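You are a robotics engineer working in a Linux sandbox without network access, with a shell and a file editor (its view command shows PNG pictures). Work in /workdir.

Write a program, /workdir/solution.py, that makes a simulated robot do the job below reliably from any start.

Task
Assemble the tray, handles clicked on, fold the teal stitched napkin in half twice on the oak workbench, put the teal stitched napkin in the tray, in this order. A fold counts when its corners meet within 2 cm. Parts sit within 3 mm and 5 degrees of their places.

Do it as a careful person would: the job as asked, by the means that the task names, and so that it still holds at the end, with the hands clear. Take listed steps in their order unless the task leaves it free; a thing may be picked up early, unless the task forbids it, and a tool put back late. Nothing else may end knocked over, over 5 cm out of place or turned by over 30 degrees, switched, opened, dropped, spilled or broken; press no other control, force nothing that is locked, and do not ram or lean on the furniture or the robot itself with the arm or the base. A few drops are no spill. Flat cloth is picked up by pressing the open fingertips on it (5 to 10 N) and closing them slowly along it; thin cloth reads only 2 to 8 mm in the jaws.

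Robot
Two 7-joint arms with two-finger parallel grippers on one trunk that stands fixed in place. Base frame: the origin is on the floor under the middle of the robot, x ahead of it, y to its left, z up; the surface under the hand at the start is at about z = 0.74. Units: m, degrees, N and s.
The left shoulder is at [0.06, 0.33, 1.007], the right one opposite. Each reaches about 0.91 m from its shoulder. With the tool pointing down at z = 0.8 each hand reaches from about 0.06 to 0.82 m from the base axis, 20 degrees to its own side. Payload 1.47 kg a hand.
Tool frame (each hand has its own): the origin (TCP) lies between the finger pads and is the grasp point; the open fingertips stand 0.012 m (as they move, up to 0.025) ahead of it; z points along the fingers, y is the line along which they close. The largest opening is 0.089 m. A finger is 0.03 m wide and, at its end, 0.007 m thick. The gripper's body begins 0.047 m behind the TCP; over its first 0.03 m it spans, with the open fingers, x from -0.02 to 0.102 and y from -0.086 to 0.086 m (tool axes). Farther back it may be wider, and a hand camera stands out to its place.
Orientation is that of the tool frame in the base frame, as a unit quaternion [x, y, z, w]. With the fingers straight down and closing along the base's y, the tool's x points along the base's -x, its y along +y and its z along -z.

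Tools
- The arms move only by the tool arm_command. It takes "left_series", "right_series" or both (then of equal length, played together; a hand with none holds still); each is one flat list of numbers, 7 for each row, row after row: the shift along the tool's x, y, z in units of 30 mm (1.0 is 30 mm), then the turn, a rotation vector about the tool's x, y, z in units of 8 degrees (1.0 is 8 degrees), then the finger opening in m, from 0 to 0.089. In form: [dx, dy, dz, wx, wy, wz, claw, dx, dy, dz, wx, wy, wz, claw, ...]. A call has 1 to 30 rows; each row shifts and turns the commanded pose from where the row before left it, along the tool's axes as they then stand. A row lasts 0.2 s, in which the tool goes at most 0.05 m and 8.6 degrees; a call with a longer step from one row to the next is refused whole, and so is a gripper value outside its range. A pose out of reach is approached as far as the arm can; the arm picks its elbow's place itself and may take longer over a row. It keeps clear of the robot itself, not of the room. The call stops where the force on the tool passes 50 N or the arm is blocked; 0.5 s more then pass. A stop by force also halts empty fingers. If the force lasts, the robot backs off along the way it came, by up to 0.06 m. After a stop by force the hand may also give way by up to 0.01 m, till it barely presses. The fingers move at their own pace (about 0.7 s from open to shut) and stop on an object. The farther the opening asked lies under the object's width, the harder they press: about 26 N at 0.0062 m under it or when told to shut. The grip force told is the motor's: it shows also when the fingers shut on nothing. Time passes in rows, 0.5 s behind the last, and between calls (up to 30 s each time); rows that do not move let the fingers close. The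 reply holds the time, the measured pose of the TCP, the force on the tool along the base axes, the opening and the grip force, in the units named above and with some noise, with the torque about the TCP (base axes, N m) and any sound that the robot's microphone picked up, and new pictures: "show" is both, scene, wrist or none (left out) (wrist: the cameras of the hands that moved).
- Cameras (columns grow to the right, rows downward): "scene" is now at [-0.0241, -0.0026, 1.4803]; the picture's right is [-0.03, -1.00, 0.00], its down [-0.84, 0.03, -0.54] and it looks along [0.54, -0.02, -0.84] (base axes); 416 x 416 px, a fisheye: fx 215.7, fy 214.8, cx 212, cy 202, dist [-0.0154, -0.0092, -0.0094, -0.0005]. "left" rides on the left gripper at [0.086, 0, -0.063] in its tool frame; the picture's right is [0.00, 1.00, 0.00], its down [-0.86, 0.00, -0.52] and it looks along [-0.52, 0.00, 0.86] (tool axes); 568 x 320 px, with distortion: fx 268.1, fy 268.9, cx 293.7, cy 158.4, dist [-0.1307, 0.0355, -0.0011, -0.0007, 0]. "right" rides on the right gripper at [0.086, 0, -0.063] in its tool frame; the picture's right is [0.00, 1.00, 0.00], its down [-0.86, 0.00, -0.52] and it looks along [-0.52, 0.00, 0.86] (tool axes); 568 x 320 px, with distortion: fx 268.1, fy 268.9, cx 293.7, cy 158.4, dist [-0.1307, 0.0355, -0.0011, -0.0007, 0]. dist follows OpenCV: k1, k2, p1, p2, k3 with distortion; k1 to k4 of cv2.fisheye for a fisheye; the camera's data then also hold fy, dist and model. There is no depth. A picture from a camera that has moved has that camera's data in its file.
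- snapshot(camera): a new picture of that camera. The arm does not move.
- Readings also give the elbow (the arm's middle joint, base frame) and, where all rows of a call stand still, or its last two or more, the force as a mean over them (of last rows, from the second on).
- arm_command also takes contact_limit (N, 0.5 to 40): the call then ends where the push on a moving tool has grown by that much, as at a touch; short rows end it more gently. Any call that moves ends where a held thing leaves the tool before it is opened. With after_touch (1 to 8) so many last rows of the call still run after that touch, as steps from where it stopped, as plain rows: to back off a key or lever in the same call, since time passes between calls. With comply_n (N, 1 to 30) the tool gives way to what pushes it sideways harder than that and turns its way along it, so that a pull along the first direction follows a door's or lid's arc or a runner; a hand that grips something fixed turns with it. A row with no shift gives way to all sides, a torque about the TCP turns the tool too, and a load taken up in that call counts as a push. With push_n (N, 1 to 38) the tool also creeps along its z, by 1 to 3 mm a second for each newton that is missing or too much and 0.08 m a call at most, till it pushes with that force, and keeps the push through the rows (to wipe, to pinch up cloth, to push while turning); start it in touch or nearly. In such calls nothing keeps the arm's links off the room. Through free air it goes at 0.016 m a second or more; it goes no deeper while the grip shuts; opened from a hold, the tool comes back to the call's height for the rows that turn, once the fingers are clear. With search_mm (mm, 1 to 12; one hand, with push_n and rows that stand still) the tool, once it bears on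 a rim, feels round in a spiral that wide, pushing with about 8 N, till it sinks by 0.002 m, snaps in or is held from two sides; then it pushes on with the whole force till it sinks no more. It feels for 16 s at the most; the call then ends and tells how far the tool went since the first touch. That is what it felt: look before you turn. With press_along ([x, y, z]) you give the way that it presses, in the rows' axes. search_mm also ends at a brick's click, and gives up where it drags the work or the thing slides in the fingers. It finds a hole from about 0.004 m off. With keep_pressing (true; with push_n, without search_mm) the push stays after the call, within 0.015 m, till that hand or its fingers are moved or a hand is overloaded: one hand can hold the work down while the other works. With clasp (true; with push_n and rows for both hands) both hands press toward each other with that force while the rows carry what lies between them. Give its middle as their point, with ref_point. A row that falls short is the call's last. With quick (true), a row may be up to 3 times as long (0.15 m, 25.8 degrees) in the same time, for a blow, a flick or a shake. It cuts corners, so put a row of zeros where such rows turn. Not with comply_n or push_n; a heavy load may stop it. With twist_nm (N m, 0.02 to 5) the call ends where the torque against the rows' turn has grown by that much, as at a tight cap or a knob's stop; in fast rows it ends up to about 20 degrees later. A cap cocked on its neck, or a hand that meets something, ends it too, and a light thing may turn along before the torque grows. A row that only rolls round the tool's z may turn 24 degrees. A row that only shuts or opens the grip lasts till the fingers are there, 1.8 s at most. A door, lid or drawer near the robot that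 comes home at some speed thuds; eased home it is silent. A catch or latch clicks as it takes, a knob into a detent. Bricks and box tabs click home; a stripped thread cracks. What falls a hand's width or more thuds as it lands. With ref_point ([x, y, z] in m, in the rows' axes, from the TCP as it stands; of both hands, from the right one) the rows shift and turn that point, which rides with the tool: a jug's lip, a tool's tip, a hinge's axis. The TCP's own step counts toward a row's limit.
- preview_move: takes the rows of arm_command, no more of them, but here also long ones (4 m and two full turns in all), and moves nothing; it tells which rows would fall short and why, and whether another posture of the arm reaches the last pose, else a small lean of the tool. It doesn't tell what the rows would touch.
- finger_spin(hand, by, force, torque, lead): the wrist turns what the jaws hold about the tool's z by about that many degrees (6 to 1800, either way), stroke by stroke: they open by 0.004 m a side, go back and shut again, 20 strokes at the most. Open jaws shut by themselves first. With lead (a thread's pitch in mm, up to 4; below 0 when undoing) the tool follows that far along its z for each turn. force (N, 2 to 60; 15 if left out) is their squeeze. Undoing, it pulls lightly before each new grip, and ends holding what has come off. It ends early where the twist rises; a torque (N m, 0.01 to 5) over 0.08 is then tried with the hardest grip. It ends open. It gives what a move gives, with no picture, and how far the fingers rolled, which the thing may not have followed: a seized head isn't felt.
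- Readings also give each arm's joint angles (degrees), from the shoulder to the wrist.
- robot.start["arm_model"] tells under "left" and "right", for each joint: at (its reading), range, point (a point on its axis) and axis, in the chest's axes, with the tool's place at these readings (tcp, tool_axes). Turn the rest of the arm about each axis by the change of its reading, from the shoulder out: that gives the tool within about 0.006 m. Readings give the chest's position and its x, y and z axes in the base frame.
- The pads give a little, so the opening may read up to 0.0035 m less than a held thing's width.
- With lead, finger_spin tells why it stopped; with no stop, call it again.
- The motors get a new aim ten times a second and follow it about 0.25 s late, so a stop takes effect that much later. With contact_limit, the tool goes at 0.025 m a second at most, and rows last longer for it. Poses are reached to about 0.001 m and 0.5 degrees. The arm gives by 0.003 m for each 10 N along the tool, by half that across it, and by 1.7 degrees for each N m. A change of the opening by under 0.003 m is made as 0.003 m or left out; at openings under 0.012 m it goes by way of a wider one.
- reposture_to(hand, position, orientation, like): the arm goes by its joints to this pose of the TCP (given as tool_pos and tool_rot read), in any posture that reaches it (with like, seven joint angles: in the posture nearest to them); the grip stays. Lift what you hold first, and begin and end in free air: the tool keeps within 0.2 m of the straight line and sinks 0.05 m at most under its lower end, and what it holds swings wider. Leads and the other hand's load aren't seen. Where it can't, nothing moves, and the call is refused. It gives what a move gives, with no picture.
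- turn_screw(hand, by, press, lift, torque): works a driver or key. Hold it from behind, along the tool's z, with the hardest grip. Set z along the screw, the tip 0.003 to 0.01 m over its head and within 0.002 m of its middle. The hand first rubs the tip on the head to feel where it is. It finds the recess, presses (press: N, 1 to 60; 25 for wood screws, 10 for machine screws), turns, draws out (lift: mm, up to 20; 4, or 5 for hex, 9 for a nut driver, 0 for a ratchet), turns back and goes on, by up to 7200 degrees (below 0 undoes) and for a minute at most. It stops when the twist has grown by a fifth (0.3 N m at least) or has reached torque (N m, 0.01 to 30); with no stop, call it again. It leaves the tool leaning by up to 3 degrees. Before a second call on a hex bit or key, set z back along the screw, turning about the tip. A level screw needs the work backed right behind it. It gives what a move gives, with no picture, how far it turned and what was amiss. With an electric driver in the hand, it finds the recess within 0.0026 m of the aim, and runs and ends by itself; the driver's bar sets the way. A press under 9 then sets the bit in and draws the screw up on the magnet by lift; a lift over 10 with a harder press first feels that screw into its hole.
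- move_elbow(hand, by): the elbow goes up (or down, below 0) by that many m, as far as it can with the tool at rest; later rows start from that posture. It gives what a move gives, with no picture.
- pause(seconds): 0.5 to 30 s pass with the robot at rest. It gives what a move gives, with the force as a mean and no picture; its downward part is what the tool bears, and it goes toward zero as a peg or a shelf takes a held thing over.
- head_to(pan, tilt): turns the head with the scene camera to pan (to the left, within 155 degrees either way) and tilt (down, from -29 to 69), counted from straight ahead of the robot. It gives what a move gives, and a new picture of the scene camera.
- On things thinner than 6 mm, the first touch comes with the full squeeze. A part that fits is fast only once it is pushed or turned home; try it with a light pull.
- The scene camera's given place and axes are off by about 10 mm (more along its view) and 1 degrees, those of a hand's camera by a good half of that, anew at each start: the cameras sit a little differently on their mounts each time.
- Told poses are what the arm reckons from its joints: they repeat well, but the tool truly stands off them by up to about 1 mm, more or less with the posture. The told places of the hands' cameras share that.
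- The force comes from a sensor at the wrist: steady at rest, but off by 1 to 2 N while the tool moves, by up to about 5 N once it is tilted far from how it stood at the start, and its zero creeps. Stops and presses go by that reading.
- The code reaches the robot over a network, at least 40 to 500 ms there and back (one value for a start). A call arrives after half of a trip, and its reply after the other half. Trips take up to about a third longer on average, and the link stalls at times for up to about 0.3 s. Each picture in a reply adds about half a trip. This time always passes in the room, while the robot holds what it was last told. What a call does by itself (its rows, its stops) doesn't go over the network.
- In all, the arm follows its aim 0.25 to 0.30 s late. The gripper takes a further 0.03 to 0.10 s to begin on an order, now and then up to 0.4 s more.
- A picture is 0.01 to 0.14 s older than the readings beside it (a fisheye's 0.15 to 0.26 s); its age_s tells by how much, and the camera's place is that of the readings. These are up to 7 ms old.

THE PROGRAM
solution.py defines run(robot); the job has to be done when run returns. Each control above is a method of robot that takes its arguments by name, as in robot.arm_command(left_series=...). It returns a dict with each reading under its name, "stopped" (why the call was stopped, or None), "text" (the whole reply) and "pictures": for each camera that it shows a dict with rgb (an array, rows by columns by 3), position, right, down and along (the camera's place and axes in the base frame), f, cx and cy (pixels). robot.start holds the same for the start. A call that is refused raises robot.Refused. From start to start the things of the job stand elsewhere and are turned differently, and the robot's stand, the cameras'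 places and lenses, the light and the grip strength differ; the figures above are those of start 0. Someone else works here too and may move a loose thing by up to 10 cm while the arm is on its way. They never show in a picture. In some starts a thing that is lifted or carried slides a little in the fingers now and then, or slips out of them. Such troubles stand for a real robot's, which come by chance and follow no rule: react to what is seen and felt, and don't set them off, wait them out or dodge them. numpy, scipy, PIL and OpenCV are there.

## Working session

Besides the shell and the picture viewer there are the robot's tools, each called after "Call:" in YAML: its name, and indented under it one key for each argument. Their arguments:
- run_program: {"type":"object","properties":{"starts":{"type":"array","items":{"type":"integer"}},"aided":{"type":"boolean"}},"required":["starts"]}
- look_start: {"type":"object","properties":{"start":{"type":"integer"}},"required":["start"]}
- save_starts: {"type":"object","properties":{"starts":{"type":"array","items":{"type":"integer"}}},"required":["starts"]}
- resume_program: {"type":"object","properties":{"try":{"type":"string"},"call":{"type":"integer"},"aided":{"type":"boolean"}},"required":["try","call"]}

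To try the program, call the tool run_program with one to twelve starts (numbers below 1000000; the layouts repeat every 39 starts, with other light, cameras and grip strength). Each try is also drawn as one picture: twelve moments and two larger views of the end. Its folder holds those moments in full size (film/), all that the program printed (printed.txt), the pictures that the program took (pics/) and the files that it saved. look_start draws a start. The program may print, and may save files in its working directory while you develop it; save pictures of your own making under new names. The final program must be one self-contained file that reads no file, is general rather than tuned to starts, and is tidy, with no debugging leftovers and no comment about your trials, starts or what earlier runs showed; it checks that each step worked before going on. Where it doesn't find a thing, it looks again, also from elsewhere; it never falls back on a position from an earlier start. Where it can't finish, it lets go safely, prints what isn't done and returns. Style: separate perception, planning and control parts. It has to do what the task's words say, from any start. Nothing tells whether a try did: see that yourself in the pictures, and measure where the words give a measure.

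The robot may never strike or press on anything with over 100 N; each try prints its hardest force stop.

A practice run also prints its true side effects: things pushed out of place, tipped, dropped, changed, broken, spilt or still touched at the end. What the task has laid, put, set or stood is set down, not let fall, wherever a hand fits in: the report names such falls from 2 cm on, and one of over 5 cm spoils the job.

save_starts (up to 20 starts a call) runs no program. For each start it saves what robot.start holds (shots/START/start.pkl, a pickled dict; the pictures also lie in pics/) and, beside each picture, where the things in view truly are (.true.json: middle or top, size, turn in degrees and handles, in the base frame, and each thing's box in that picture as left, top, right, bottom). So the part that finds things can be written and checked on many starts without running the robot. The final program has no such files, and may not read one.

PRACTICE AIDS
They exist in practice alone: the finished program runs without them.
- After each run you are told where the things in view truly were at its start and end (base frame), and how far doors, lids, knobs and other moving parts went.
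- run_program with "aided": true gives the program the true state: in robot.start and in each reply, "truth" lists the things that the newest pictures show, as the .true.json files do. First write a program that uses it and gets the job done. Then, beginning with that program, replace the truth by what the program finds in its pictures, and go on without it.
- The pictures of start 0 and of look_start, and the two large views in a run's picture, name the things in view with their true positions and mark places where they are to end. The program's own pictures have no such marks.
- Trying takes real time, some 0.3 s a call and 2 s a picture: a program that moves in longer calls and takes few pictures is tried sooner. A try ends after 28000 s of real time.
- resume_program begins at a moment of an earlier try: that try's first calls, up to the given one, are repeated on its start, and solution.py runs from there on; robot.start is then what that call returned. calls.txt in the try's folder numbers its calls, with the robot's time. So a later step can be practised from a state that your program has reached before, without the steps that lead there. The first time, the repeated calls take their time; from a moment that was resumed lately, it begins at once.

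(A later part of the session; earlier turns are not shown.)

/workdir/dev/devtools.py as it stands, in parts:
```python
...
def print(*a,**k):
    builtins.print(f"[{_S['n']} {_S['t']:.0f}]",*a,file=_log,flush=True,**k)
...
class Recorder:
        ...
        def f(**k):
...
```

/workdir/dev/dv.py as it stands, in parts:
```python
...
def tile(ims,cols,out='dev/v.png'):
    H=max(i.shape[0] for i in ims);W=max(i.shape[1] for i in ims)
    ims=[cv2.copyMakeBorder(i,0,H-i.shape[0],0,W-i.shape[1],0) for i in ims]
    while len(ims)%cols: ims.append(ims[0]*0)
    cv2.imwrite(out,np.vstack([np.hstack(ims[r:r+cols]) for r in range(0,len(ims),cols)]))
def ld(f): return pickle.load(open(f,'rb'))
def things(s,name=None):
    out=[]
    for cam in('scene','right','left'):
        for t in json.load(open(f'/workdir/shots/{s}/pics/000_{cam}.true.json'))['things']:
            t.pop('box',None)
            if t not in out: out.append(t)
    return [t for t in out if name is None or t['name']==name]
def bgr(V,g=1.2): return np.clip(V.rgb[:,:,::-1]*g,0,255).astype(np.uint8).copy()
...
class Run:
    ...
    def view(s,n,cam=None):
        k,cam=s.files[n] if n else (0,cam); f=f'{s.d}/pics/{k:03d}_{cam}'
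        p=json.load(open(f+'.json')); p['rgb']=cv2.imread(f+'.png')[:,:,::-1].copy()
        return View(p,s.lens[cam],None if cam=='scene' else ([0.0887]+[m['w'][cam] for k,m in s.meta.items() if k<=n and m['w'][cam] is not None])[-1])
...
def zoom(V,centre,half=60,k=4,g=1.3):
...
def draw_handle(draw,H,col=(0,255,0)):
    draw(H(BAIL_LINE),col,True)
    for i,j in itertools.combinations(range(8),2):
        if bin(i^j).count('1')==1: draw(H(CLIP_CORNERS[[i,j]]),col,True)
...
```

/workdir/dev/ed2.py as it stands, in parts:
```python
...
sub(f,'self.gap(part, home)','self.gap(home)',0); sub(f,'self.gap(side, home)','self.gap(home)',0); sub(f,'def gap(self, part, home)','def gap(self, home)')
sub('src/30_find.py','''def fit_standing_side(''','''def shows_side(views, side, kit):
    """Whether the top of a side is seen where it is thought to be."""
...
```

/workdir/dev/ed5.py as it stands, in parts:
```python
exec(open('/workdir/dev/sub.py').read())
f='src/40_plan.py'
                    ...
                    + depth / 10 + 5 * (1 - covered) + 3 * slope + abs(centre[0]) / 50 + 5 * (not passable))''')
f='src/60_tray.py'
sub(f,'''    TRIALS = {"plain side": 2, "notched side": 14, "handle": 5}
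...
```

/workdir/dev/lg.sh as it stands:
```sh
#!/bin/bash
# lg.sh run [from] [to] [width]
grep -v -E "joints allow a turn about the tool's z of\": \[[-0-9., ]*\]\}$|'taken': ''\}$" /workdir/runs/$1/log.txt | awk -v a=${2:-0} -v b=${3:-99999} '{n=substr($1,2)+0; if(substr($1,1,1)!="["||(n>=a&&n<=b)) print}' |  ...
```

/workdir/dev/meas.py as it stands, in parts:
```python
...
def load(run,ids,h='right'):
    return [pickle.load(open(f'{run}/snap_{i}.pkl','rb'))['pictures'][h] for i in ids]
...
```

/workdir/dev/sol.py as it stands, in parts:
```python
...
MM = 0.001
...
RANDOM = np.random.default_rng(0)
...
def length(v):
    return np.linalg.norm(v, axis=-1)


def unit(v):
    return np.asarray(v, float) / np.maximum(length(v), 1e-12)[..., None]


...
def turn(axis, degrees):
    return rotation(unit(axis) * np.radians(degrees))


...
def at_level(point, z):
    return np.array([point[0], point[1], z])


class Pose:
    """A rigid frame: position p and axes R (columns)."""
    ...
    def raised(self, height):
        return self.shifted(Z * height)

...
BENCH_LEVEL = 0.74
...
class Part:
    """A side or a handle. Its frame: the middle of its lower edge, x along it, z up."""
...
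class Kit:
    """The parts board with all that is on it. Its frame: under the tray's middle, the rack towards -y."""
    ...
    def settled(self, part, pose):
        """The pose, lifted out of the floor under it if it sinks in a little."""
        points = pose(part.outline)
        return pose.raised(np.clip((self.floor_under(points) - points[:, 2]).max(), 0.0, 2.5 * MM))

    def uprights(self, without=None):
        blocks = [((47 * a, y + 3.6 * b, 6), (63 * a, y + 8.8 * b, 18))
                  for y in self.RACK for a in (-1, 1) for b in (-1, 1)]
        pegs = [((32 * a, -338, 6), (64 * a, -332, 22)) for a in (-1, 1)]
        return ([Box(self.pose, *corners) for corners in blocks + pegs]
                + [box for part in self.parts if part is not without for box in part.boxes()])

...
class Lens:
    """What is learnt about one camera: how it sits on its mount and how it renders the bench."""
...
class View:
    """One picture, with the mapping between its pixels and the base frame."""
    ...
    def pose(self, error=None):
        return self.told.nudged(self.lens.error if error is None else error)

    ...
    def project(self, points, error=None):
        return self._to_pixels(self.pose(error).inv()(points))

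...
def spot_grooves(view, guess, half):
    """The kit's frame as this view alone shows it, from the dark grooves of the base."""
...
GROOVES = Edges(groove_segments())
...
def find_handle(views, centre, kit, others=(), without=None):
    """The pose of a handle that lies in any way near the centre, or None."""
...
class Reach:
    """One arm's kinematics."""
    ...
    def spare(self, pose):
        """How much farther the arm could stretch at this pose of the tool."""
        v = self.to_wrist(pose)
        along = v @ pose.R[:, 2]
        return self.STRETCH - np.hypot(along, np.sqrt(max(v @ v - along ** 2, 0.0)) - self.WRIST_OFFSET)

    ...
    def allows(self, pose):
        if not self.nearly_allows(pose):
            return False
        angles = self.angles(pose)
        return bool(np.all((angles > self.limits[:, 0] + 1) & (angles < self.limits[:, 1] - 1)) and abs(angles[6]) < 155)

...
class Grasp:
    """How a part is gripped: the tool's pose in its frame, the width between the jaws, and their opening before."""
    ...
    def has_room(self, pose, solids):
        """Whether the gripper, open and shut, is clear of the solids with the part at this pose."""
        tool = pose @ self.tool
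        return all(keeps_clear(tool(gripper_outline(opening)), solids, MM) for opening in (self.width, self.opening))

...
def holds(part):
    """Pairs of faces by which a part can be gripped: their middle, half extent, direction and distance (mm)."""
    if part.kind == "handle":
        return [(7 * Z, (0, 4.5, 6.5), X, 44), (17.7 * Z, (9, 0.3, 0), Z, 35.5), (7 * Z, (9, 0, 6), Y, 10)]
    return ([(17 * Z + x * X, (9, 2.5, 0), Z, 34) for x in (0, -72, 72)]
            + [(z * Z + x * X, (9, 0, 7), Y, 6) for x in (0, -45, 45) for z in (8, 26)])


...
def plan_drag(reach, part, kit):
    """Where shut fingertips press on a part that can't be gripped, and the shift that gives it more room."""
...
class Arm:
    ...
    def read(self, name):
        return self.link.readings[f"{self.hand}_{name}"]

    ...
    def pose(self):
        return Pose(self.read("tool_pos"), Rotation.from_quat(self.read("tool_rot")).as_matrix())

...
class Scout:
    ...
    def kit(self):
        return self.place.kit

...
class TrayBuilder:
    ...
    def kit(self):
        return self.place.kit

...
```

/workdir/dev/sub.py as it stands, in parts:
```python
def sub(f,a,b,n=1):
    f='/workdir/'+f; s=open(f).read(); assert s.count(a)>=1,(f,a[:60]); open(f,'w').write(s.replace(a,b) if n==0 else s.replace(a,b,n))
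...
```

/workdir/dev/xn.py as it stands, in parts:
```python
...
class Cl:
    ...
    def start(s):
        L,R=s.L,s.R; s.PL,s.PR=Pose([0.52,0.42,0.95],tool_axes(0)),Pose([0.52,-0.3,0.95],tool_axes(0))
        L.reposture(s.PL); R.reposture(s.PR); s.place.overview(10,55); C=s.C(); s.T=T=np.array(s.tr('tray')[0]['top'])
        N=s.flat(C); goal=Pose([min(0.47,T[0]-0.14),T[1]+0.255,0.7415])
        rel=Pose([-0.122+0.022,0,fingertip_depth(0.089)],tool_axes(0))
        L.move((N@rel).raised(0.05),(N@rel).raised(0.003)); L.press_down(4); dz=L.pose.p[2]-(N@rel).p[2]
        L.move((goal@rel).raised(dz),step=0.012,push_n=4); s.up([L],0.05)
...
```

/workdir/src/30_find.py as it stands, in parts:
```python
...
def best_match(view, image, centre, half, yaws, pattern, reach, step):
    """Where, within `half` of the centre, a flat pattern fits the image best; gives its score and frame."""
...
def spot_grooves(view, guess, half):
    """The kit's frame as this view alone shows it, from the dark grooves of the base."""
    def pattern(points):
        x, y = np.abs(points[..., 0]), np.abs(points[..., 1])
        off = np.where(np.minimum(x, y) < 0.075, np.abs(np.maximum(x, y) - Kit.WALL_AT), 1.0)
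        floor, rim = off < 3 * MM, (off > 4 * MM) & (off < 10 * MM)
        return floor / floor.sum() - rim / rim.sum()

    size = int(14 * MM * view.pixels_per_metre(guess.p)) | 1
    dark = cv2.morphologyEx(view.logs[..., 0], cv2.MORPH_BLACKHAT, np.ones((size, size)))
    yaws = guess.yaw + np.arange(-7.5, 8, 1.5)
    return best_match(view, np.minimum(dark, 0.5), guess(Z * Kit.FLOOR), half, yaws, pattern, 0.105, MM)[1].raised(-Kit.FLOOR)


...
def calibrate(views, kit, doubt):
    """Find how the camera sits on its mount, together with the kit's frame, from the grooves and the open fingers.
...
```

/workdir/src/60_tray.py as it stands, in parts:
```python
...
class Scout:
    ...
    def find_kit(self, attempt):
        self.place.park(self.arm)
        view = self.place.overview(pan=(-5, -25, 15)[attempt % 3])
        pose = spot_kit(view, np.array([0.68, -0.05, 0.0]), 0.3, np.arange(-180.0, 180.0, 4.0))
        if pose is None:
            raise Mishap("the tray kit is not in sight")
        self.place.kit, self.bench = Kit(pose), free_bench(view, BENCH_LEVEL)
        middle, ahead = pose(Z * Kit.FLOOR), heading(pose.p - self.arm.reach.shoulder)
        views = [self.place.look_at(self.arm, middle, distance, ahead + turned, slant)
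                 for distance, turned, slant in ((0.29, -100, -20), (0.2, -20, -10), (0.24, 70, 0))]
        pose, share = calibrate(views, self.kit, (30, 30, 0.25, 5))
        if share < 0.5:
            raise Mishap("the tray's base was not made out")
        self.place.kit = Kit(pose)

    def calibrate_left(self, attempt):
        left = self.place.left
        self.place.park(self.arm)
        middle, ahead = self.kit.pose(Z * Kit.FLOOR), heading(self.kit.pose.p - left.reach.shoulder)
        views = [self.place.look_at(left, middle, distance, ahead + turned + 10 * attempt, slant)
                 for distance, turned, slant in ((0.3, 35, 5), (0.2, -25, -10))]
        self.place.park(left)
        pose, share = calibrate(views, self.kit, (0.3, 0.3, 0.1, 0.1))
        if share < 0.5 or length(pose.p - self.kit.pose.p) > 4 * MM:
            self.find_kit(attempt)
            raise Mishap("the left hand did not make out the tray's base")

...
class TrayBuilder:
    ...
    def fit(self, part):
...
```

```bash
cd /workdir && grep -l -E "calibrate.*share 0\.[0-7]" runs/*/log.txt; cat > dev/c1.py <<'E'
exec(open('/workdir/dev/dv.py').read())
r=Run('062_start418',None); r.view([k for k,c in r.pics if c=='scene'][-1])
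T=np.array([0.688,-0.075,0.74]); K=Kit(Pose(T)); ims=[]
for cam,cnt in(('right',3),('left',2)):
  for k in [k for k,c in r.pics if c==cam][:cnt]:
    V=r.view(k); g=spot_grooves(V,K.pose,0.04); print(cam,k,((g.p-T)*1000).round(),g.yaw)
    im=bgr(V,1.5); 
    for q in V.project(g(GROOVES.points)): cv2.circle(im,tuple(np.round(q).astype(int).tolist()),1,(0,255,0),-1)
    ims.append(im)
tile(ims,2)
E
python3 dev/c1.py
```

```text
runs/051_start1/log.txt
runs/054_start31/log.txt
runs/062_start418/log.txt
right 8 [ 7. -3.  0.] 1.5000000000000002
right 10 [  9. -38.   0.] 0.0
right 12 [-6.  3.  0.] 0.0
left 59 [ 4. -6.  0.] 0.0
left 61 [ 5. -7.  0.] 0.0
```

View /workdir/dev/v.png

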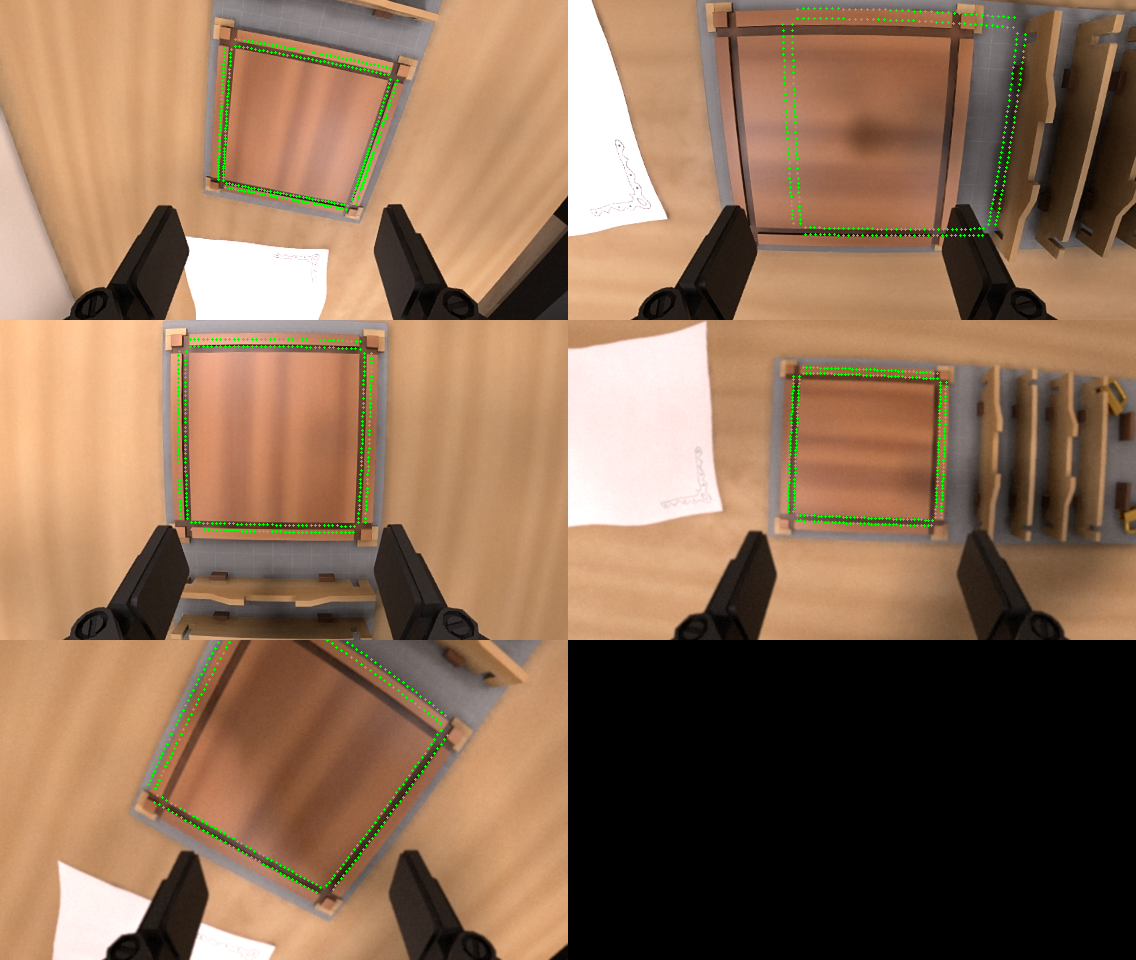

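```bash
cd /workdir && cat dev/sub.py && cat > /tmp/e.py <<'E'
exec(open('/workdir/dev/sub.py').read())
sub('src/30_find.py','''    yaws = guess.yaw + np.arange(-7.5, 8, 1.5)
    return best_match(view, np.minimum(dark, 0.5), guess(Z * Kit.FLOOR), half, yaws, pattern, 0.105, MM)[1].raised(-Kit.FLOOR)
''','''    yaws, levels = guess.yaw + np.arange(-7.5, 8, 1.5), BENCH_LEVEL + Kit.FLOOR + np.arange(-20, 21, 5) * MM
    fits = [best_match(view, np.minimum(dark, 0.5), at_level(guess.p, z), half, yaws, pattern, 0.105, MM) for z in levels]
    return max(fits, key=lambda fit: fit[0])[1].raised(-Kit.FLOOR)
''')
sub('src/60_tray.py','if share < 0.5:','if share < 0.8:')
sub('src/60_tray.py','if share < 0.5 or length','if share < 0.8 or length')
E
python3 /tmp/e.py; dev/build.sh dev dev/x_f.py; cat > dev/c2.py <<'E'
exec(open('/workdir/dev/dv.py').read())
seen=set(); out=[]
for d in sorted(glob.glob('runs/06*_start*')+glob.glob('runs/05*_start*')+glob.glob('runs/04*_start*'),reverse=True):
    S=int(d.split('start')[1])
    if S in seen: continue
    ps=sorted(glob.glob(d+'/pics/*.json')); ps=[p for p in ps if '/000_' not in p]
    def V(f,lens,w=0.0887):
        p=json.load(open(f)); p['rgb']=cv2.imread(f[:-4]+'png')[:,:,::-1].copy(); return View(p,lens,w)
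    R=[p for p in ps if 'right' in p][:3]; L=[p for p in ps if 'left' in p][:2]
    if len(R)<3 or len(L)<2 or int(os.path.basename(R[0])[:3])>12: continue
    seen.add(S); T=np.array(things(S%39,'tray')[0]['top']); t=time.time()
    K=Kit(Pose(at_level(T,0.74)+np.r_[RANDOM.normal(0,0.012,2),0],turn(Z,RANDOM.normal(0,2)))); lr,ll=Lens(),Lens()
    p,s1=calibrate([V(f,lr) for f in R],K,(30,30,.25,5)); q,s2=calibrate([V(f,ll) for f in L],Kit(p),(.3,.3,.1,.1))
    out.append(f"{S}:{s1:.2f}/{s2:.2f} z{lr.error[2]*1000:.0f}/{ll.error[2]*1000:.0f} e{length((p.p-T)[:2])*1000:.1f}")
print(*out,time.time()-t,sep=' | ')
E
python3 dev/c2.py
```

```text
def sub(f,a,b,n=1):
    f='/workdir/'+f; s=open(f).read(); assert s.count(a)>=1,(f,a[:60]); open(f,'w').write(s.replace(a,b) if n==0 else s.replace(a,b,n))
def between(f,a,b,new):
    f='/workdir/'+f; s=open(f).read(); i=s.index(a); j=s.index(b,i) if b else len(s); open(f,'w').write(s[:i]+new+s[j:])
426:1.00/1.00 z5/-2 e0.9 | 418:0.99/1.00 z-11/-14 e0.5 | 428:1.00/1.00 z8/-2 e0.7 | 427:0.99/1.00 z-3/-11 e1.4 | 424:1.00/1.00 z1/12 e1.7 | 422:0.99/1.00 z-10/14 e0.9 | 415:1.00/1.00 z-1/5 e1.2 | 409:1.00/1.00 z8/1 e1.7 | 9:0.97/0.97 z-1/10 e0.6 | 30:1.00/0.99 z10/-1 e1.7 | 18:1.00/1.00 z-8/-1 e1.4 | 17:1.00/0.99 z8/-9 e0.7 | 27:0.99/1.00 z-5/2 e0.3 | 16:1.00/1.00 z-1/-6 e1.1 | 15:1.00/1.00 z-6/7 e0.7 | 8:1.00/0.99 z6/9 e1.1 | 4:0.99/1.00 z2/-1 e0.7 | 31:0.99/0.99 z9/-7 e1.2 | 3:1.00/1.00 z1/-0 e1.4 | 24:1.00/1.00 z15/-7 e0.8 | 21:1.00/1.00 z2/-11 e1.0 | 20:1.00/1.00 z11/-1 e0.2 | 14:1.00/1.00 z-2/-2 e1.4 | 12:0.99/1.00 z-8/6 e1.1 | 11:1.00/1.00 z-5/2 e0.4 | 35:1.00/0.99 z6/10 e0.8 | 26:1.00/1.00 z8/-5 e0.2 | 22:1.00/1.00 z-4/-5 e0.7 | 1:0.98/0.99 z-4/-12 e1.3 | 7:0.99/1.00 z6/-3 e1.6 | 23:1.00/1.00 z-0/1 e1.5 | 2:0.99/1.00 z8/-1 e0.4 |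 0:0.98/1.00 z-2/4 e1.7 | 33:0.99/1.00 z8/3 e1.1 | 9.187546968460083
```

```bash
cd /workdir && cat > dev/h9.py <<'E'
exec(open('/workdir/dev/dv.py').read())
st=ld('shots/28/start.pkl'); reach=Reach(st,'right')
r=Run('062_start418'); kit=r.kit
for s in kit.sides: s.pose=kit.pose@s.place; s.fitted=True
vs=[r.view(k) for k,c in r.pics if k<=209 and c=='right'][-2:]
h=Part('handle',Pose()); kit.handles=[h]
h.pose=kit.settled(h,find_handle(vs,np.array([.774,-.397,.75]),kit,(),h)); print(h.pose.p,h.pose.R)
pickle.dump((h.pose.p,h.pose.R),open('/tmp/h.pkl','wb'))
ims=[]
for V in vs:
    im,d=zoom(V,h.middle,70,3); draw_handle(d,h.pose); ims.append(im)
tile(ims,2)
down=-h.pose.R[2]
for (centre,extent,closing,width) in holds(h):
  if abs(closing@down)>0.7: continue
  for way in(-1,1):
    row=[]
    for spin in(-38,-25,-12,0,12,25,38):
      for skew in(-6,0,6):
        approach = turn(closing, spin) @ unit(down - (down @ closing) * closing)
        axes = np.c_[np.cross(way * closing, approach), way * closing, approach] @ turn(X, skew)
        g=Grasp(centre*MM,axes,width*MM,(width+9)*MM); tool=h.pose@g.tool
        row.append(f"{spin}/{skew}:{reach.spare(tool)*1000:.0f}{'A' if reach.allows(tool) else ''}{'R' if g.has_room(h.pose,kit.uprights(h)) else ''}")
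    print(width,way,*row)
E
python3 dev/h9.py
```

```text
[ 0.76 -0.38  0.75] [[-0.78 -0.13  0.62]
 [-0.63  0.1  -0.77]
 [ 0.04 -0.99 -0.16]]
44 -1 -38/-6:-104 -38/0:-125 -38/6:-144 -25/-6:-59 -25/0:-80 -25/6:-100 -12/-6:-13 -12/0:-34 -12/6:-55 0/-6:27A 0/0:7A 0/6:-14 12/-6:65A 12/0:44A 12/6:22A 25/-6:98A 25/0:78A 25/6:56A 38/-6:124A 38/0:104A 38/6:82A
44 1 -38/-6:-144 -38/0:-125 -38/6:-104 -25/-6:-100 -25/0:-80 -25/6:-59 -12/-6:-55 -12/0:-34 -12/6:-13 0/-6:-14 0/0:7A 0/6:27A 12/-6:22A 12/0:44A 12/6:65A 25/-6:56A 25/0:78A 25/6:98A 38/-6:82A 38/0:104A 38/6:124A
35.5 -1 -38/-6:-174R -38/0:-154R -38/6:-134R -25/-6:-131R -25/0:-111R -25/6:-90R -12/-6:-86R -12/0:-66R -12/6:-45R 0/-6:-45R 0/0:-24R 0/6:-3R 12/-6:-7R 12/0:15AR 12/6:36AR 25/-6:31AR 25/0:53AR 25/6:73AR 38/-6:61AR 38/0:83AR 38/6:103AR
35.5 1 -38/-6:-134R -38/0:-154R -38/6:-174R -25/-6:-90R -25/0:-111R -25/6:-131R -12/-6:-45R -12/0:-66R -12/6:-86R 0/-6:-3R 0/0:-24R 0/6:-45R 12/-6:36AR 12/0:15AR 12/6:-7R 25/-6:73AR 25/0:53AR 25/6:31AR 38/-6:103AR 38/0:83AR 38/6:61AR
```

View /workdir/dev/v.png

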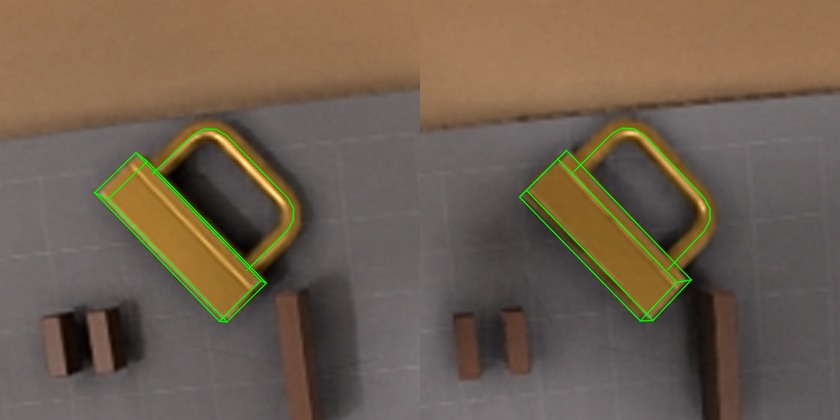

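```bash
cd /workdir && dev/lg.sh 062_start418 209 216 150 | cut -c1-150; echo; grep -E "< (find_side|plan_loose|plan_drag|plan_fitting)" runs/062_start426/log.txt | sed 's/, /,/g' | awk 'NR<=8 || (NR>40 && NR<50)' | cut -c1-150; dev/lg.sh 062_start426 59 67 150
```

```text
[209 368] < find_handle [762.9,-383.7,753.3] yaw 39.2 tilt 102.7 err [-0.2,-0.4,-0.6] true yaw 38.0 tilt 97 (1.4s)
[209 368] < plan_fitting None (0.0s)
[209 368] < plan_loose_grasp None (1.5s)
[209 368] < plan_drag [769.7,-394.2,783.9] [ 0.07 -0.01 -1.  ] [18.8,6.8,0.0] (1.1s)
[210 374] . r[728.2,-341.0,848.0] F[-0.2,-1.2,-1.1] w0.0 J[6,32,-7,103,3,20,3] 
[211 376] . r[770.7,-394.0,811.2] F[-0.1,-0.7,-0.4] w0.0 J[-2,58,-5,56,5,62,-2] 
[212 379] .{'contact_limit': 3} r[769.1,-394.1,781.2] F[0.3,-0.9,0.4] w0.0 J[-2,60,-5,58,5,59,-2] stopped in row 12 (right hand): the force on the too
[213 381] .{'push_n': 4} r[787.1,-388.1,781.2] F[-3.4,-2.0,4.8] w0.0 J[-3,67,-5,44,4,65,-1] 
[214 383] . r[786.3,-387.8,815.0] F[0.0,-0.8,0.1] w0.0 J[-3,64,-5,44,4,68,-1] 
[215 385] . r[737.7,-437.0,849.8] F[0.1,-1.5,-0.6] w88.7 J[-6,35,-3,98,8,22,-10] 

[32 60] < plan_fitting plain side tip [0.0,0.0,12.2] lean 0 tilt 0 spare 79 roll -1 72 goal [671.8,-124.4,786.8] (0.2s)
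[52 88] < find_side score 1.18 [589.7,-313.7,757.1] yaw -179.7 tilt 103.2 err [0.8,0.7,-2.8] true yaw 0.0 tilt 114 (0.6s)
[58 95] < find_side score 1.21 [589.1,-313.7,756.6] yaw 0.2 tilt 101.8 err [0.1,0.6,-2.9] true yaw 0.0 tilt 114 (0.6s)
[58 95] < plan_fitting None (0.0s)
[58 95] < plan_loose_grasp None (3.1s)
[58 95] < plan_drag [589.1,-330.4,781.5] [ 0.  0. -1.] [-20.0,0.0,0.0] (0.6s)
[73 120] < find_side score 1.05 [571.8,-315.0,758.4] yaw -179.9 tilt 102.2 err [0.9,0.4,-0.2] true yaw 0.0 tilt 112 (0.6s)
[79 128] < find_side score 1.05 [571.3,-315.1,756.2] yaw -179.7 tilt 101.3 err [0.4,0.2,-2.1] true yaw 0.0 tilt 112 (0.6s)
[209 338] < plan_drag [577.7,-334.1,786.1] [ 0.  0. -1.] [-20.0,0.0,0.0] (0.7s)
[226 367] < find_side score 0.93 [572.3,-318.4,763.6] yaw 0.4 tilt 112.7 err [1.4,2.0,3.1] true yaw 0.0 tilt 109 (0.7s)
[232 374] < find_side score 0.93 [570.9,-318.6,762.9] yaw 0.3 tilt 111.8 err [-0.0,1.6,2.5] true yaw 0.0 tilt 109 (0.6s)
[232 374] < plan_fitting None (0.0s)
[232 374] < plan_loose_grasp None (3.2s)
[232 374] < plan_drag [571.0,-334.4,785.7] [ 0.  0. -1.] [20.0,0.0,0.0] (0.8s)
[247 400] < find_side score 0.97 [577.9,-316.4,752.1] yaw 0.1 tilt 87.6 err [-0.1,2.6,-1.2] true yaw 0.0 tilt 109 (0.6s)
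[253 408] < find_side score 1.00 [578.2,-318.9,763.1] yaw 0.3 tilt 113.2 err [0.3,1.5,2.4] true yaw 0.0 tilt 109 (0.6s)
[253 408] < plan_fitting None (0.0s)
[59 101] . r[608.7,-330.8,935.9] F[0.3,-0.1,-0.1] w0.0 J[-17,15,19,105,-6,58,4] 
[60 102] . r[589.2,-329.7,806.5] F[0.6,0.1,-0.2] w0.0 J[-15,24,16,114,-10,43,7] 
[61 105] .{'contact_limit': 3} r[588.5,-331.4,784.4] F[0.3,-0.6,0.4] w0.0 J[-15,27,16,114,-11,40,7] stopped in row 10 (right hand): the force on the t
[62 107] .{'push_n': 4} r[570.4,-331.4,784.3] F[1.9,-2.0,3.7] w0.0 J[-16,24,16,119,-10,38,7] 
[63 108] . r[568.8,-330.8,821.4] F[0.3,-0.2,0.1] w0.0 J[-16,20,17,118,-8,43,5] 
[64 110] . r[566.7,-208.8,920.2] F[0.3,-0.1,0.1] w88.8 J[-15,0,28,135,10,21,-16] 
[66 113] . r[515.6,-78.1,920.3] F[0.4,-0.2,-0.2] w88.8 J[-7,0,36,135,-10,21,16] 
[67 113] < fit_tray share 1.00 d [0.1,-0.1,-0.1] 0.14 err [0.6,0.1,0.0] true yaw -90.0 tilt 0 (0.1s)
```

```bash
cd /workdir && cat > dev/sq.py <<'E'
import sys,glob,cv2,numpy as np,os
d,a,b=sys.argv[1],int(sys.argv[2]),int(sys.argv[3]); step=int(sys.argv[4]) if len(sys.argv)>4 else 1
fs=[f for f in sorted(glob.glob(f'/workdir/runs/{d}/pics/*.png')) if a<=int(os.path.basename(f)[:3])<=b and 'scene' not in f][::step]
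ims=[]
for f in fs[:30]:
    im=cv2.resize(cv2.imread(f),(256,144),interpolation=cv2.INTER_AREA); im=np.clip(im*(200/np.percentile(im,95)),0,255).astype(np.uint8)
    cv2.putText(im,os.path.basename(f)[:5],(2,12),0,0.45,(0,255,0),1); ims.append(im)
while len(ims)%5: ims.append(ims[0]*0)
cv2.imwrite('/workdir/dev/v.png',np.vstack([np.hstack(ims[r:r+5]) for r in range(0,len(ims),5)])); print(len(fs))
E
python3 dev/sq.py 061_start426 60 330 3
```

```text
27
```

View /workdir/dev/v.png

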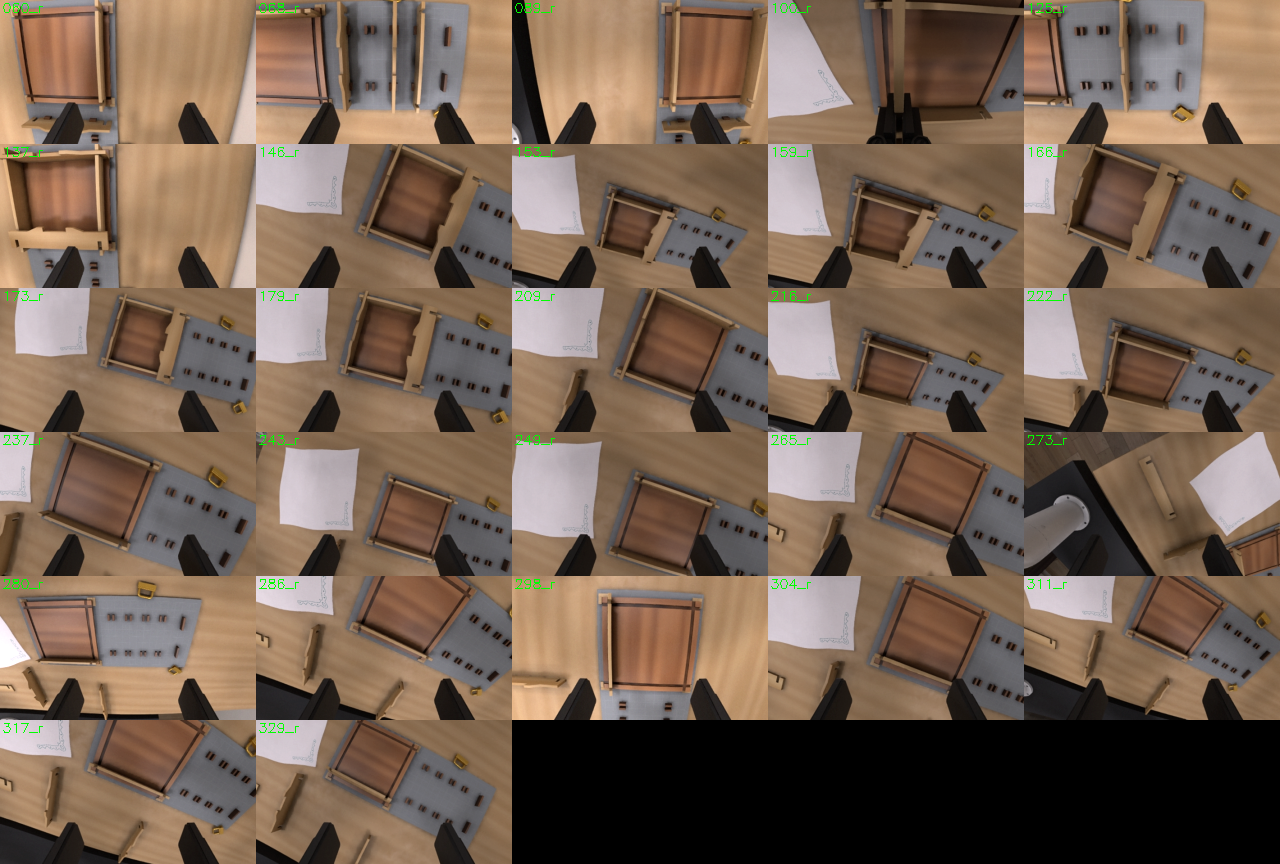

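```bash
cd /workdir && ls runs/061_start426/pics | grep png | awk -F_ '$1>130 && $1<300' | tr -d '\n' | sed 's/_right.png/ /g; s/.png/ /g'; cat > dev/sq2.py <<'E'
import sys,glob,cv2,numpy as np,os
d=sys.argv[1]; ims=[]
for k in sys.argv[2:]:
    f=glob.glob(f'/workdir/runs/{d}/pics/{int(k):03d}_*.png')[0]; im=cv2.imread(f); im=cv2.resize(im,(568,320))[:,70:498]; im=np.clip(im*(215/np.percentile(im,95)),0,255).astype(np.uint8)
    cv2.putText(im,k,(2,14),0,0.5,(0,255,0),1); ims.append(im)
while len(ims)%3: ims.append(ims[0]*0)
cv2.imwrite('/workdir/dev/v.png',np.vstack([np.hstack(ims[r:r+3]) for r in range(0,len(ims),3)]))
E
python3 dev/sq2.py 061_start426 137 139 166 168 179 207 209 235 237
```

```text
133 137 139 143 146 148 150 153 155 157 159 161 164 166 168 171 173 175 177 179 181 207 209 212 214 216 218 220 222 224 227 237 239 241 243 245 247 249 251 263 265 267 271 273 276 278 280 282 284 286 288 290 298 Traceback (most recent call last):
  File "/workdir/dev/sq2.py", line 4, in <module>
    f=glob.glob(f'/workdir/runs/{d}/pics/{int(k):03d}_*.png')[0]; im=cv2.imread(f); im=cv2.resize(im,(568,320))[:,70:498]; im=np.clip(im*(215/np.percentile(im,95)),0,255).astype(np.uint8)
      ~~~~~~~~~~~~~~~~~~~~~~~~~~~~~~~~~~~~~~~~~~~~~~~~~~~~~~~^^^
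IndexError: list index out of range
```

```bash
cd /workdir && python3 dev/sq2.py 061_start426 133 137 139 166 207 209 222 237 265
```

```text
(no output)
```

View /workdir/dev/v.png

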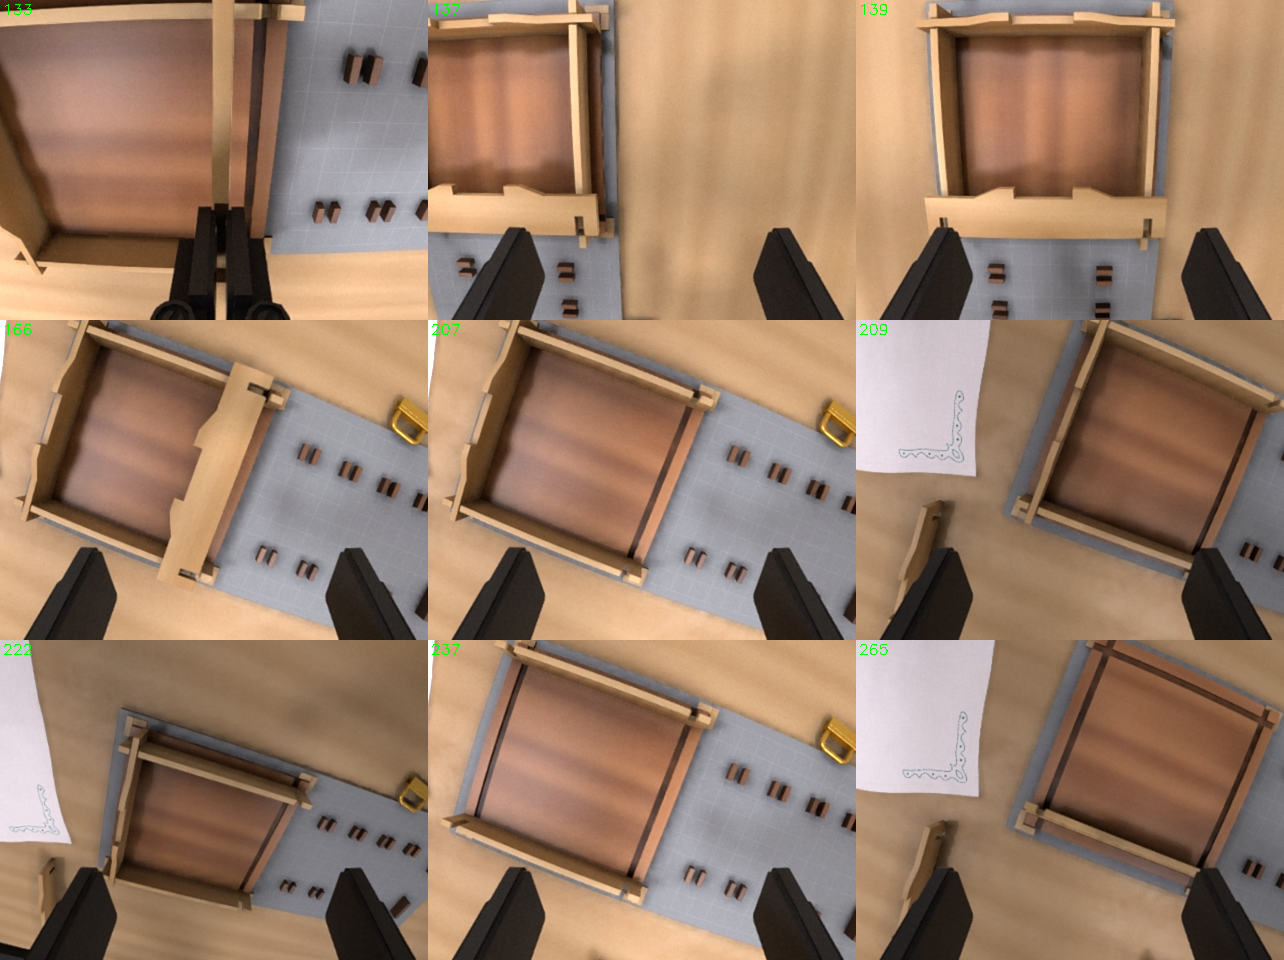

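```bash
cd /workdir && sed -n 120,140p runs/061_start426/calls.txt | cut -c1-150 | tr '\n' ';'; ls runs/061_start426/film; python3 - <<'E'
import json
for k in(125,127,133,137):
    import glob
    for f in glob.glob(f'/workdir/runs/061_start426/pics/{k:03d}_*.json'):
        j=json.load(open(f)); print(k,j['position'],j['along'],j.get('age_s'))
E
python3 dev/sq2.py 061_start426 100 118 120 125 127 133
```

```text
120 201.2 s snapshot;121 208.2 s arm_command;122 208.4 s snapshot;123 210.6 s arm_command;124 210.8 s snapshot;125 212.8 s arm_command;126 213.0 s snapshot;127 215.6 s arm_command;128 215.8 s snapshot;129 217.8 s arm_command;130 218.0 s snapshot;131 220.0 s arm_command;132 220.2 s snapshot;133 223.0 s arm_command;134 223.2 s snapshot;135 225.0 s arm_command;136 225.2 s snapshot;137 230.7 s arm_command;138 230.9 s snapshot;139 232.9 s arm_command;140 233.1 s snapshot;00_0s.png
01_35s.png
02_63s.png
03_101s.png
04_142s.png
05_201s.png
06_255s.png
07_370s.png
08_521s.png
09_682s.png
10_757s.png
11_858s.png
125 [0.6081, -0.4178, 0.9869] [-0.1921, 0.0031, -0.9814] 0.03
127 [0.6082, -0.3042, 0.989] [-0.1922, 0.0028, -0.9814] 0.045
133 [0.6763, -0.1878, 0.9097] [-0.5176, 0.0043, -0.8557] 0.03
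137 [0.7295, -0.1051, 0.9922] [0.0016, -0.1943, -0.9809] 0.045Traceback (most recent call last):
  File "/workdir/dev/sq2.py", line 4, in <module>
    f=glob.glob(f'/workdir/runs/{d}/pics/{int(k):03d}_*.png')[0]; im=cv2.imread(f); im=cv2.resize(im,(568,320))[:,70:498]; im=np.clip(im*(215/np.percentile(im,95)),0,255).astype(np.uint8)
      ~~~~~~~~~~~~~~~~~~~~~~~~~~~~~~~~~~~~~~~~~~~~~~~~~~~~~~~^^^
IndexError: list index out of range
```

```bash
cd /workdir && python3 - <<'E'
import glob,os
d='runs/061_start426'
C=[l.split() for l in open(d+'/calls.txt')]
P=sorted(os.path.basename(f)[:3] for f in glob.glob(d+'/pics/*.png') if '000_' not in f)
S=[c for c in C if c[3] in('snapshot','head_to')]
m={c[0]:p for c,p in zip(S,P)}; print(len(S),len(P))
print(' '.join(f"{c[0]}@{c[1]}{'=P'+m[c[0]] if c[0] in m else ''}" for c in C[85:122]))
E
sed -n 100,112p runs/061_start426/calls.txt | cut -c1-200
```

```text
181 181
86@150.9 87@152.5 88@154.0 89@155.6 90@157.1 91@159.3 92@162.2 93@163.4 94@164.9 95@166.4 96@167.5 97@169.3 98@169.4=P121 99@171.3 100@171.4=P123 101@176.0 102@176.2=P125 103@178.0 104@178.2=P127 105@179.9 106@182.0 107@183.2 108@185.7 109@185.9=P133 110@186.8 111@190.7 112@190.9=P137 113@192.7 114@192.8=P139 115@194.7 116@196.9 117@198.8 118@199.0=P143 119@201.0 120@201.2=P146 121@208.2 122@208.4=P148
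100 171.4 s snapshot
101 176.0 s arm_command
102 176.2 s snapshot
103 178.0 s arm_command
104 178.2 s snapshot
105 179.9 s arm_command
106 182.0 s arm_command
107 183.2 s arm_command
108 185.7 s arm_command
109 185.9 s snapshot
110 186.8 s arm_command
111 190.7 s arm_command
112 190.9 s snapshot
```

```bash
cd /workdir && python3 - <<'E'
import glob,re,numpy as np
for f in sorted(glob.glob('runs/*/log.txt')):
    last=None;pend=None;out=[]
    for l in open(f):
        m=re.search(r'< find_(handle|side).*?\[([-\d., ]+)\] yaw',l)
        if m:
            p=np.array(eval(m.group(2)))
            if pend is not None and last is not None: out.append(f"{m.group(1)[0]} z{last[2]:.0f} {np.linalg.norm(pend):.0f}>{np.linalg.norm((p-last)[:2]):.0f}"); pend=None
            last=p
        m=re.search(r'< plan_drag.*\[([-\d., ]+)\] \(',l)
        if m: pend=np.array(eval(m.group(1)))
    if out: print(f[5:-8],*out[:6],sep=' | ')
E
grep -c "plan_loose_grasp None" runs/0[3-6]*/log.txt | grep -v ":0" | tr '\n' ' '; ls runs/*/log.txt | wc -l
```

```text
058_start11 | s z760 20>19
058_start20 | s z748 110>456
058_start21 | s z742 110>394 | s z752 110>3 | s z754 70>140
058_start3 | s z756 110>4 | s z751 110>1 | s z750 110>567
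059_start27 | s z749 20>6 | s z749 20>1 | s z749 20>1 | s z748 20>15
060_start17 | s z745 20>23 | s z763 20>17 | s z764 20>19 | s z763 20>14
062_start418 | h z753 20>0 | h z752 20>1 | h z752 20>0 | h z752 20>0 | h z752 20>0 | h z751 20>0
062_start426 | s z757 20>17 | s z756 20>2 | s z763 20>11 | s z762 20>12 | s z763 20>1 | s z756 20>1
runs/057_start26/log.txt:5 runs/057_start30/log.txt:3 runs/058_start11/log.txt:1 runs/058_start20/log.txt:1 runs/058_start21/log.txt:7 runs/058_start3/log.txt:3 runs/059_start27/log.txt:4 runs/059_start30/log.txt:3 runs/060_start17/log.txt:4 runs/062_start418/log.txt:26 runs/062_start426/log.txt:17 305
```

```bash
cd /workdir && dev/lg.sh 062_start426 554 604 160 | grep -v -E "^\[[0-9 ]*\] \. [rl]\[.*w88" | cut -c1-165 | head -50
```

```text
[557 932] < find_handle [729.9,-361.9,741.1] yaw 77.7 tilt 75.0 err [0.9,-0.1,-1.2] true yaw -103.0 tilt 82 (1.6s)
[557 932] < plan_fitting None (0.0s)
[557 932] < plan_loose_grasp False w 35.5 op 55.5 tip [0.0,3.0,17.4] z [ 0.01  0.99 -0.1 ] roll 81 (0.2s)
[558 938] . r[721.7,-360.2,803.9] F[0.3,-0.6,-0.3] w56.1 J[-10,60,14,53,-10,78,-76] 
[559 941] .{'contact_limit': 6} r[716.1,-359.3,768.6] F[0.2,-0.5,-0.3] w56.1 J[-10,60,14,57,-11,72,-76] 
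[560 942] . r[719.7,-359.7,776.8] F[3.6,-1.0,6.8] w13.5 J[-10,60,14,56,-11,73,-76] 
[561 944] . r[719.6,-359.7,776.8] F[0.0,-0.4,-0.5] w55.5 J[-10,60,14,56,-11,73,-76] 
[562 945] . r[719.1,-359.5,796.4] F[0.2,-1.0,-0.5] w55.5 J[-10,60,14,53,-11,77,-76] 
[562 945] Mishap: the fingers missed a handle.
[566 951] < find_handle [725.2,-361.2,742.1] yaw 77.4 tilt 75.9 err [1.2,-0.2,-1.5] true yaw -103.0 tilt 83 (1.4s)
[566 951] < plan_fitting None (0.0s)
[566 951] < plan_loose_grasp False w 35.5 op 55.5 tip [0.1,3.0,17.4] z [ 0.04  0.99 -0.1 ] roll 80 (0.3s)
[567 957] . r[716.0,-359.2,805.1] F[0.1,-0.7,-0.5] w55.5 J[-10,56,13,59,-10,74,-75] 
[568 959] .{'contact_limit': 6} r[711.3,-358.4,770.1] F[0.3,-0.9,-0.4] w55.5 J[-10,57,13,62,-10,69,-75] 
[569 961] . r[713.2,-358.8,774.2] F[1.7,-0.9,4.5] w14.1 J[-10,57,13,62,-10,70,-75] 
[570 963] . r[713.2,-358.9,774.4] F[-0.2,-0.6,-0.5] w55.2 J[-10,57,13,62,-10,70,-75] 
[571 964] . r[713.5,-358.0,798.5] F[-0.1,-0.4,-1.6] w54.9 J[-10,57,13,58,-9,74,-76] 
[571 964] Mishap: the fingers missed a handle.
[575 970] < find_handle [718.0,-359.6,742.2] yaw 78.1 tilt 74.9 err [1.1,0.3,-2.1] true yaw -102.0 tilt 81 (1.3s)
[575 970] < plan_fitting None (0.0s)
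[575 970] < plan_drag [711.5,-358.1,777.7] [ 0.  0. -1.] [15.3,12.9,0.0] (0.9s)
[576 974] . r[660.3,-303.9,845.4] F[0.0,-0.3,-0.5] w0.0 J[9,22,-6,121,-1,13,7] 
[577 975] . r[711.3,-358.3,802.8] F[0.2,-0.6,-0.4] w0.0 J[0,46,-4,78,3,56,-2] 
[578 978] .{'contact_limit': 3} r[711.8,-358.6,776.9] F[0.7,-0.6,0.2] w0.0 J[0,48,-4,78,3,54,-2] stopped in row 11 (right hand): the force on the tool changed b
[579 980] .{'push_n': 4} r[726.8,-346.5,775.7] F[-1.5,-1.5,5.3] w0.0 J[1,52,-3,72,3,56,0] 
[580 981] . r[726.3,-345.7,811.3] F[0.2,-0.7,-0.9] w0.0 J[1,49,-3,71,3,60,0] 
[584 985] < find_handle [728.2,-350.1,741.2] yaw 79.4 tilt 74.7 err [1.2,0.3,-1.1] true yaw -101.0 tilt 83 (1.5s)
[584 985] < plan_fitting None (0.0s)
[584 985] < plan_loose_grasp False w 44.0 op 64.0 tip [0.0,1.7,6.5] z [ 0.    0.96 -0.26] roll -10 (0.2s)
[585 989] . r[722.0,-346.3,801.8] F[0.0,-0.6,-0.6] w63.9 J[4,49,-7,72,4,59,8] 
[586 991] .{'contact_limit': 6} r[721.9,-347.9,767.5] F[-0.2,-0.8,-0.6] w63.9 J[4,52,-7,73,4,56,8] 
[587 993] . r[721.8,-347.9,767.6] F[-0.2,-0.7,-0.6] w44.1 J[4,52,-7,73,4,56,8] 
[587 993] < plan_spot [390.0,0.0,739.9] (0.0s)
[588 997] . r[399.2,1.2,793.6] F[-0.1,-0.5,-0.6] w44.1 J[38,18,7,126,-6,39,49] 
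[589 1001] .{'contact_limit': 3} r[399.6,1.3,767.3] F[0.3,-0.8,-0.1] w44.1 J[38,21,7,126,-7,34,49] stopped in row 16 (right hand): the force on the tool changed
[590 1002] . r[399.5,1.3,767.3] F[-0.1,-0.8,-0.2] w63.9 J[38,21,7,126,-7,34,49] 
[591 1004] . r[399.4,1.0,822.6] F[-0.1,-0.7,-0.3] w63.9 J[37,14,8,125,-5,42,48] 
[595 1008] < find_handle [405.0,0.8,748.7] yaw 91.5 tilt 103.8 err [0.5,-0.7,0.4] true yaw -89.0 tilt 97 (1.5s)
[595 1008] < plan_fitting None (0.0s)
[595 1008] < plan_loose_grasp True w 44.0 op 64.0 tip [0.0,7.6,8.9] z [0.   0.97 0.24] roll -43 (0.5s)
[596 1014] . r[399.0,0.4,799.7] F[-0.3,-0.5,-0.4] w63.9 J[21,17,23,127,-10,37,50] 
[597 1016] .{'contact_limit': 6} r[398.0,0.9,764.8] F[0.1,-0.3,-0.3] w63.9 J[23,22,21,128,-14,32,53] 
[598 1018] . r[397.9,0.6,764.6] F[0.1,-0.5,-0.2] w44.1 J[23,22,21,128,-14,32,53] 
[598 1018] < plan_spot [390.0,0.0,739.9] (0.0s)
[599 1021] . r[392.9,-2.8,814.2] F[0.0,-0.4,-0.5] w0.0 J[7,10,34,140,48,20,47] stopped in row 13 (right hand): the held thing left the tool; the commanded pose 
[599 1021] Mishap: a handle slipped out of the fingers.
[603 1027] < find_handle [417.2,-5.7,748.4] yaw 55.9 tilt 103.7 err [0.7,0.1,0.1] true yaw -124.0 tilt 97 (1.4s)
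```

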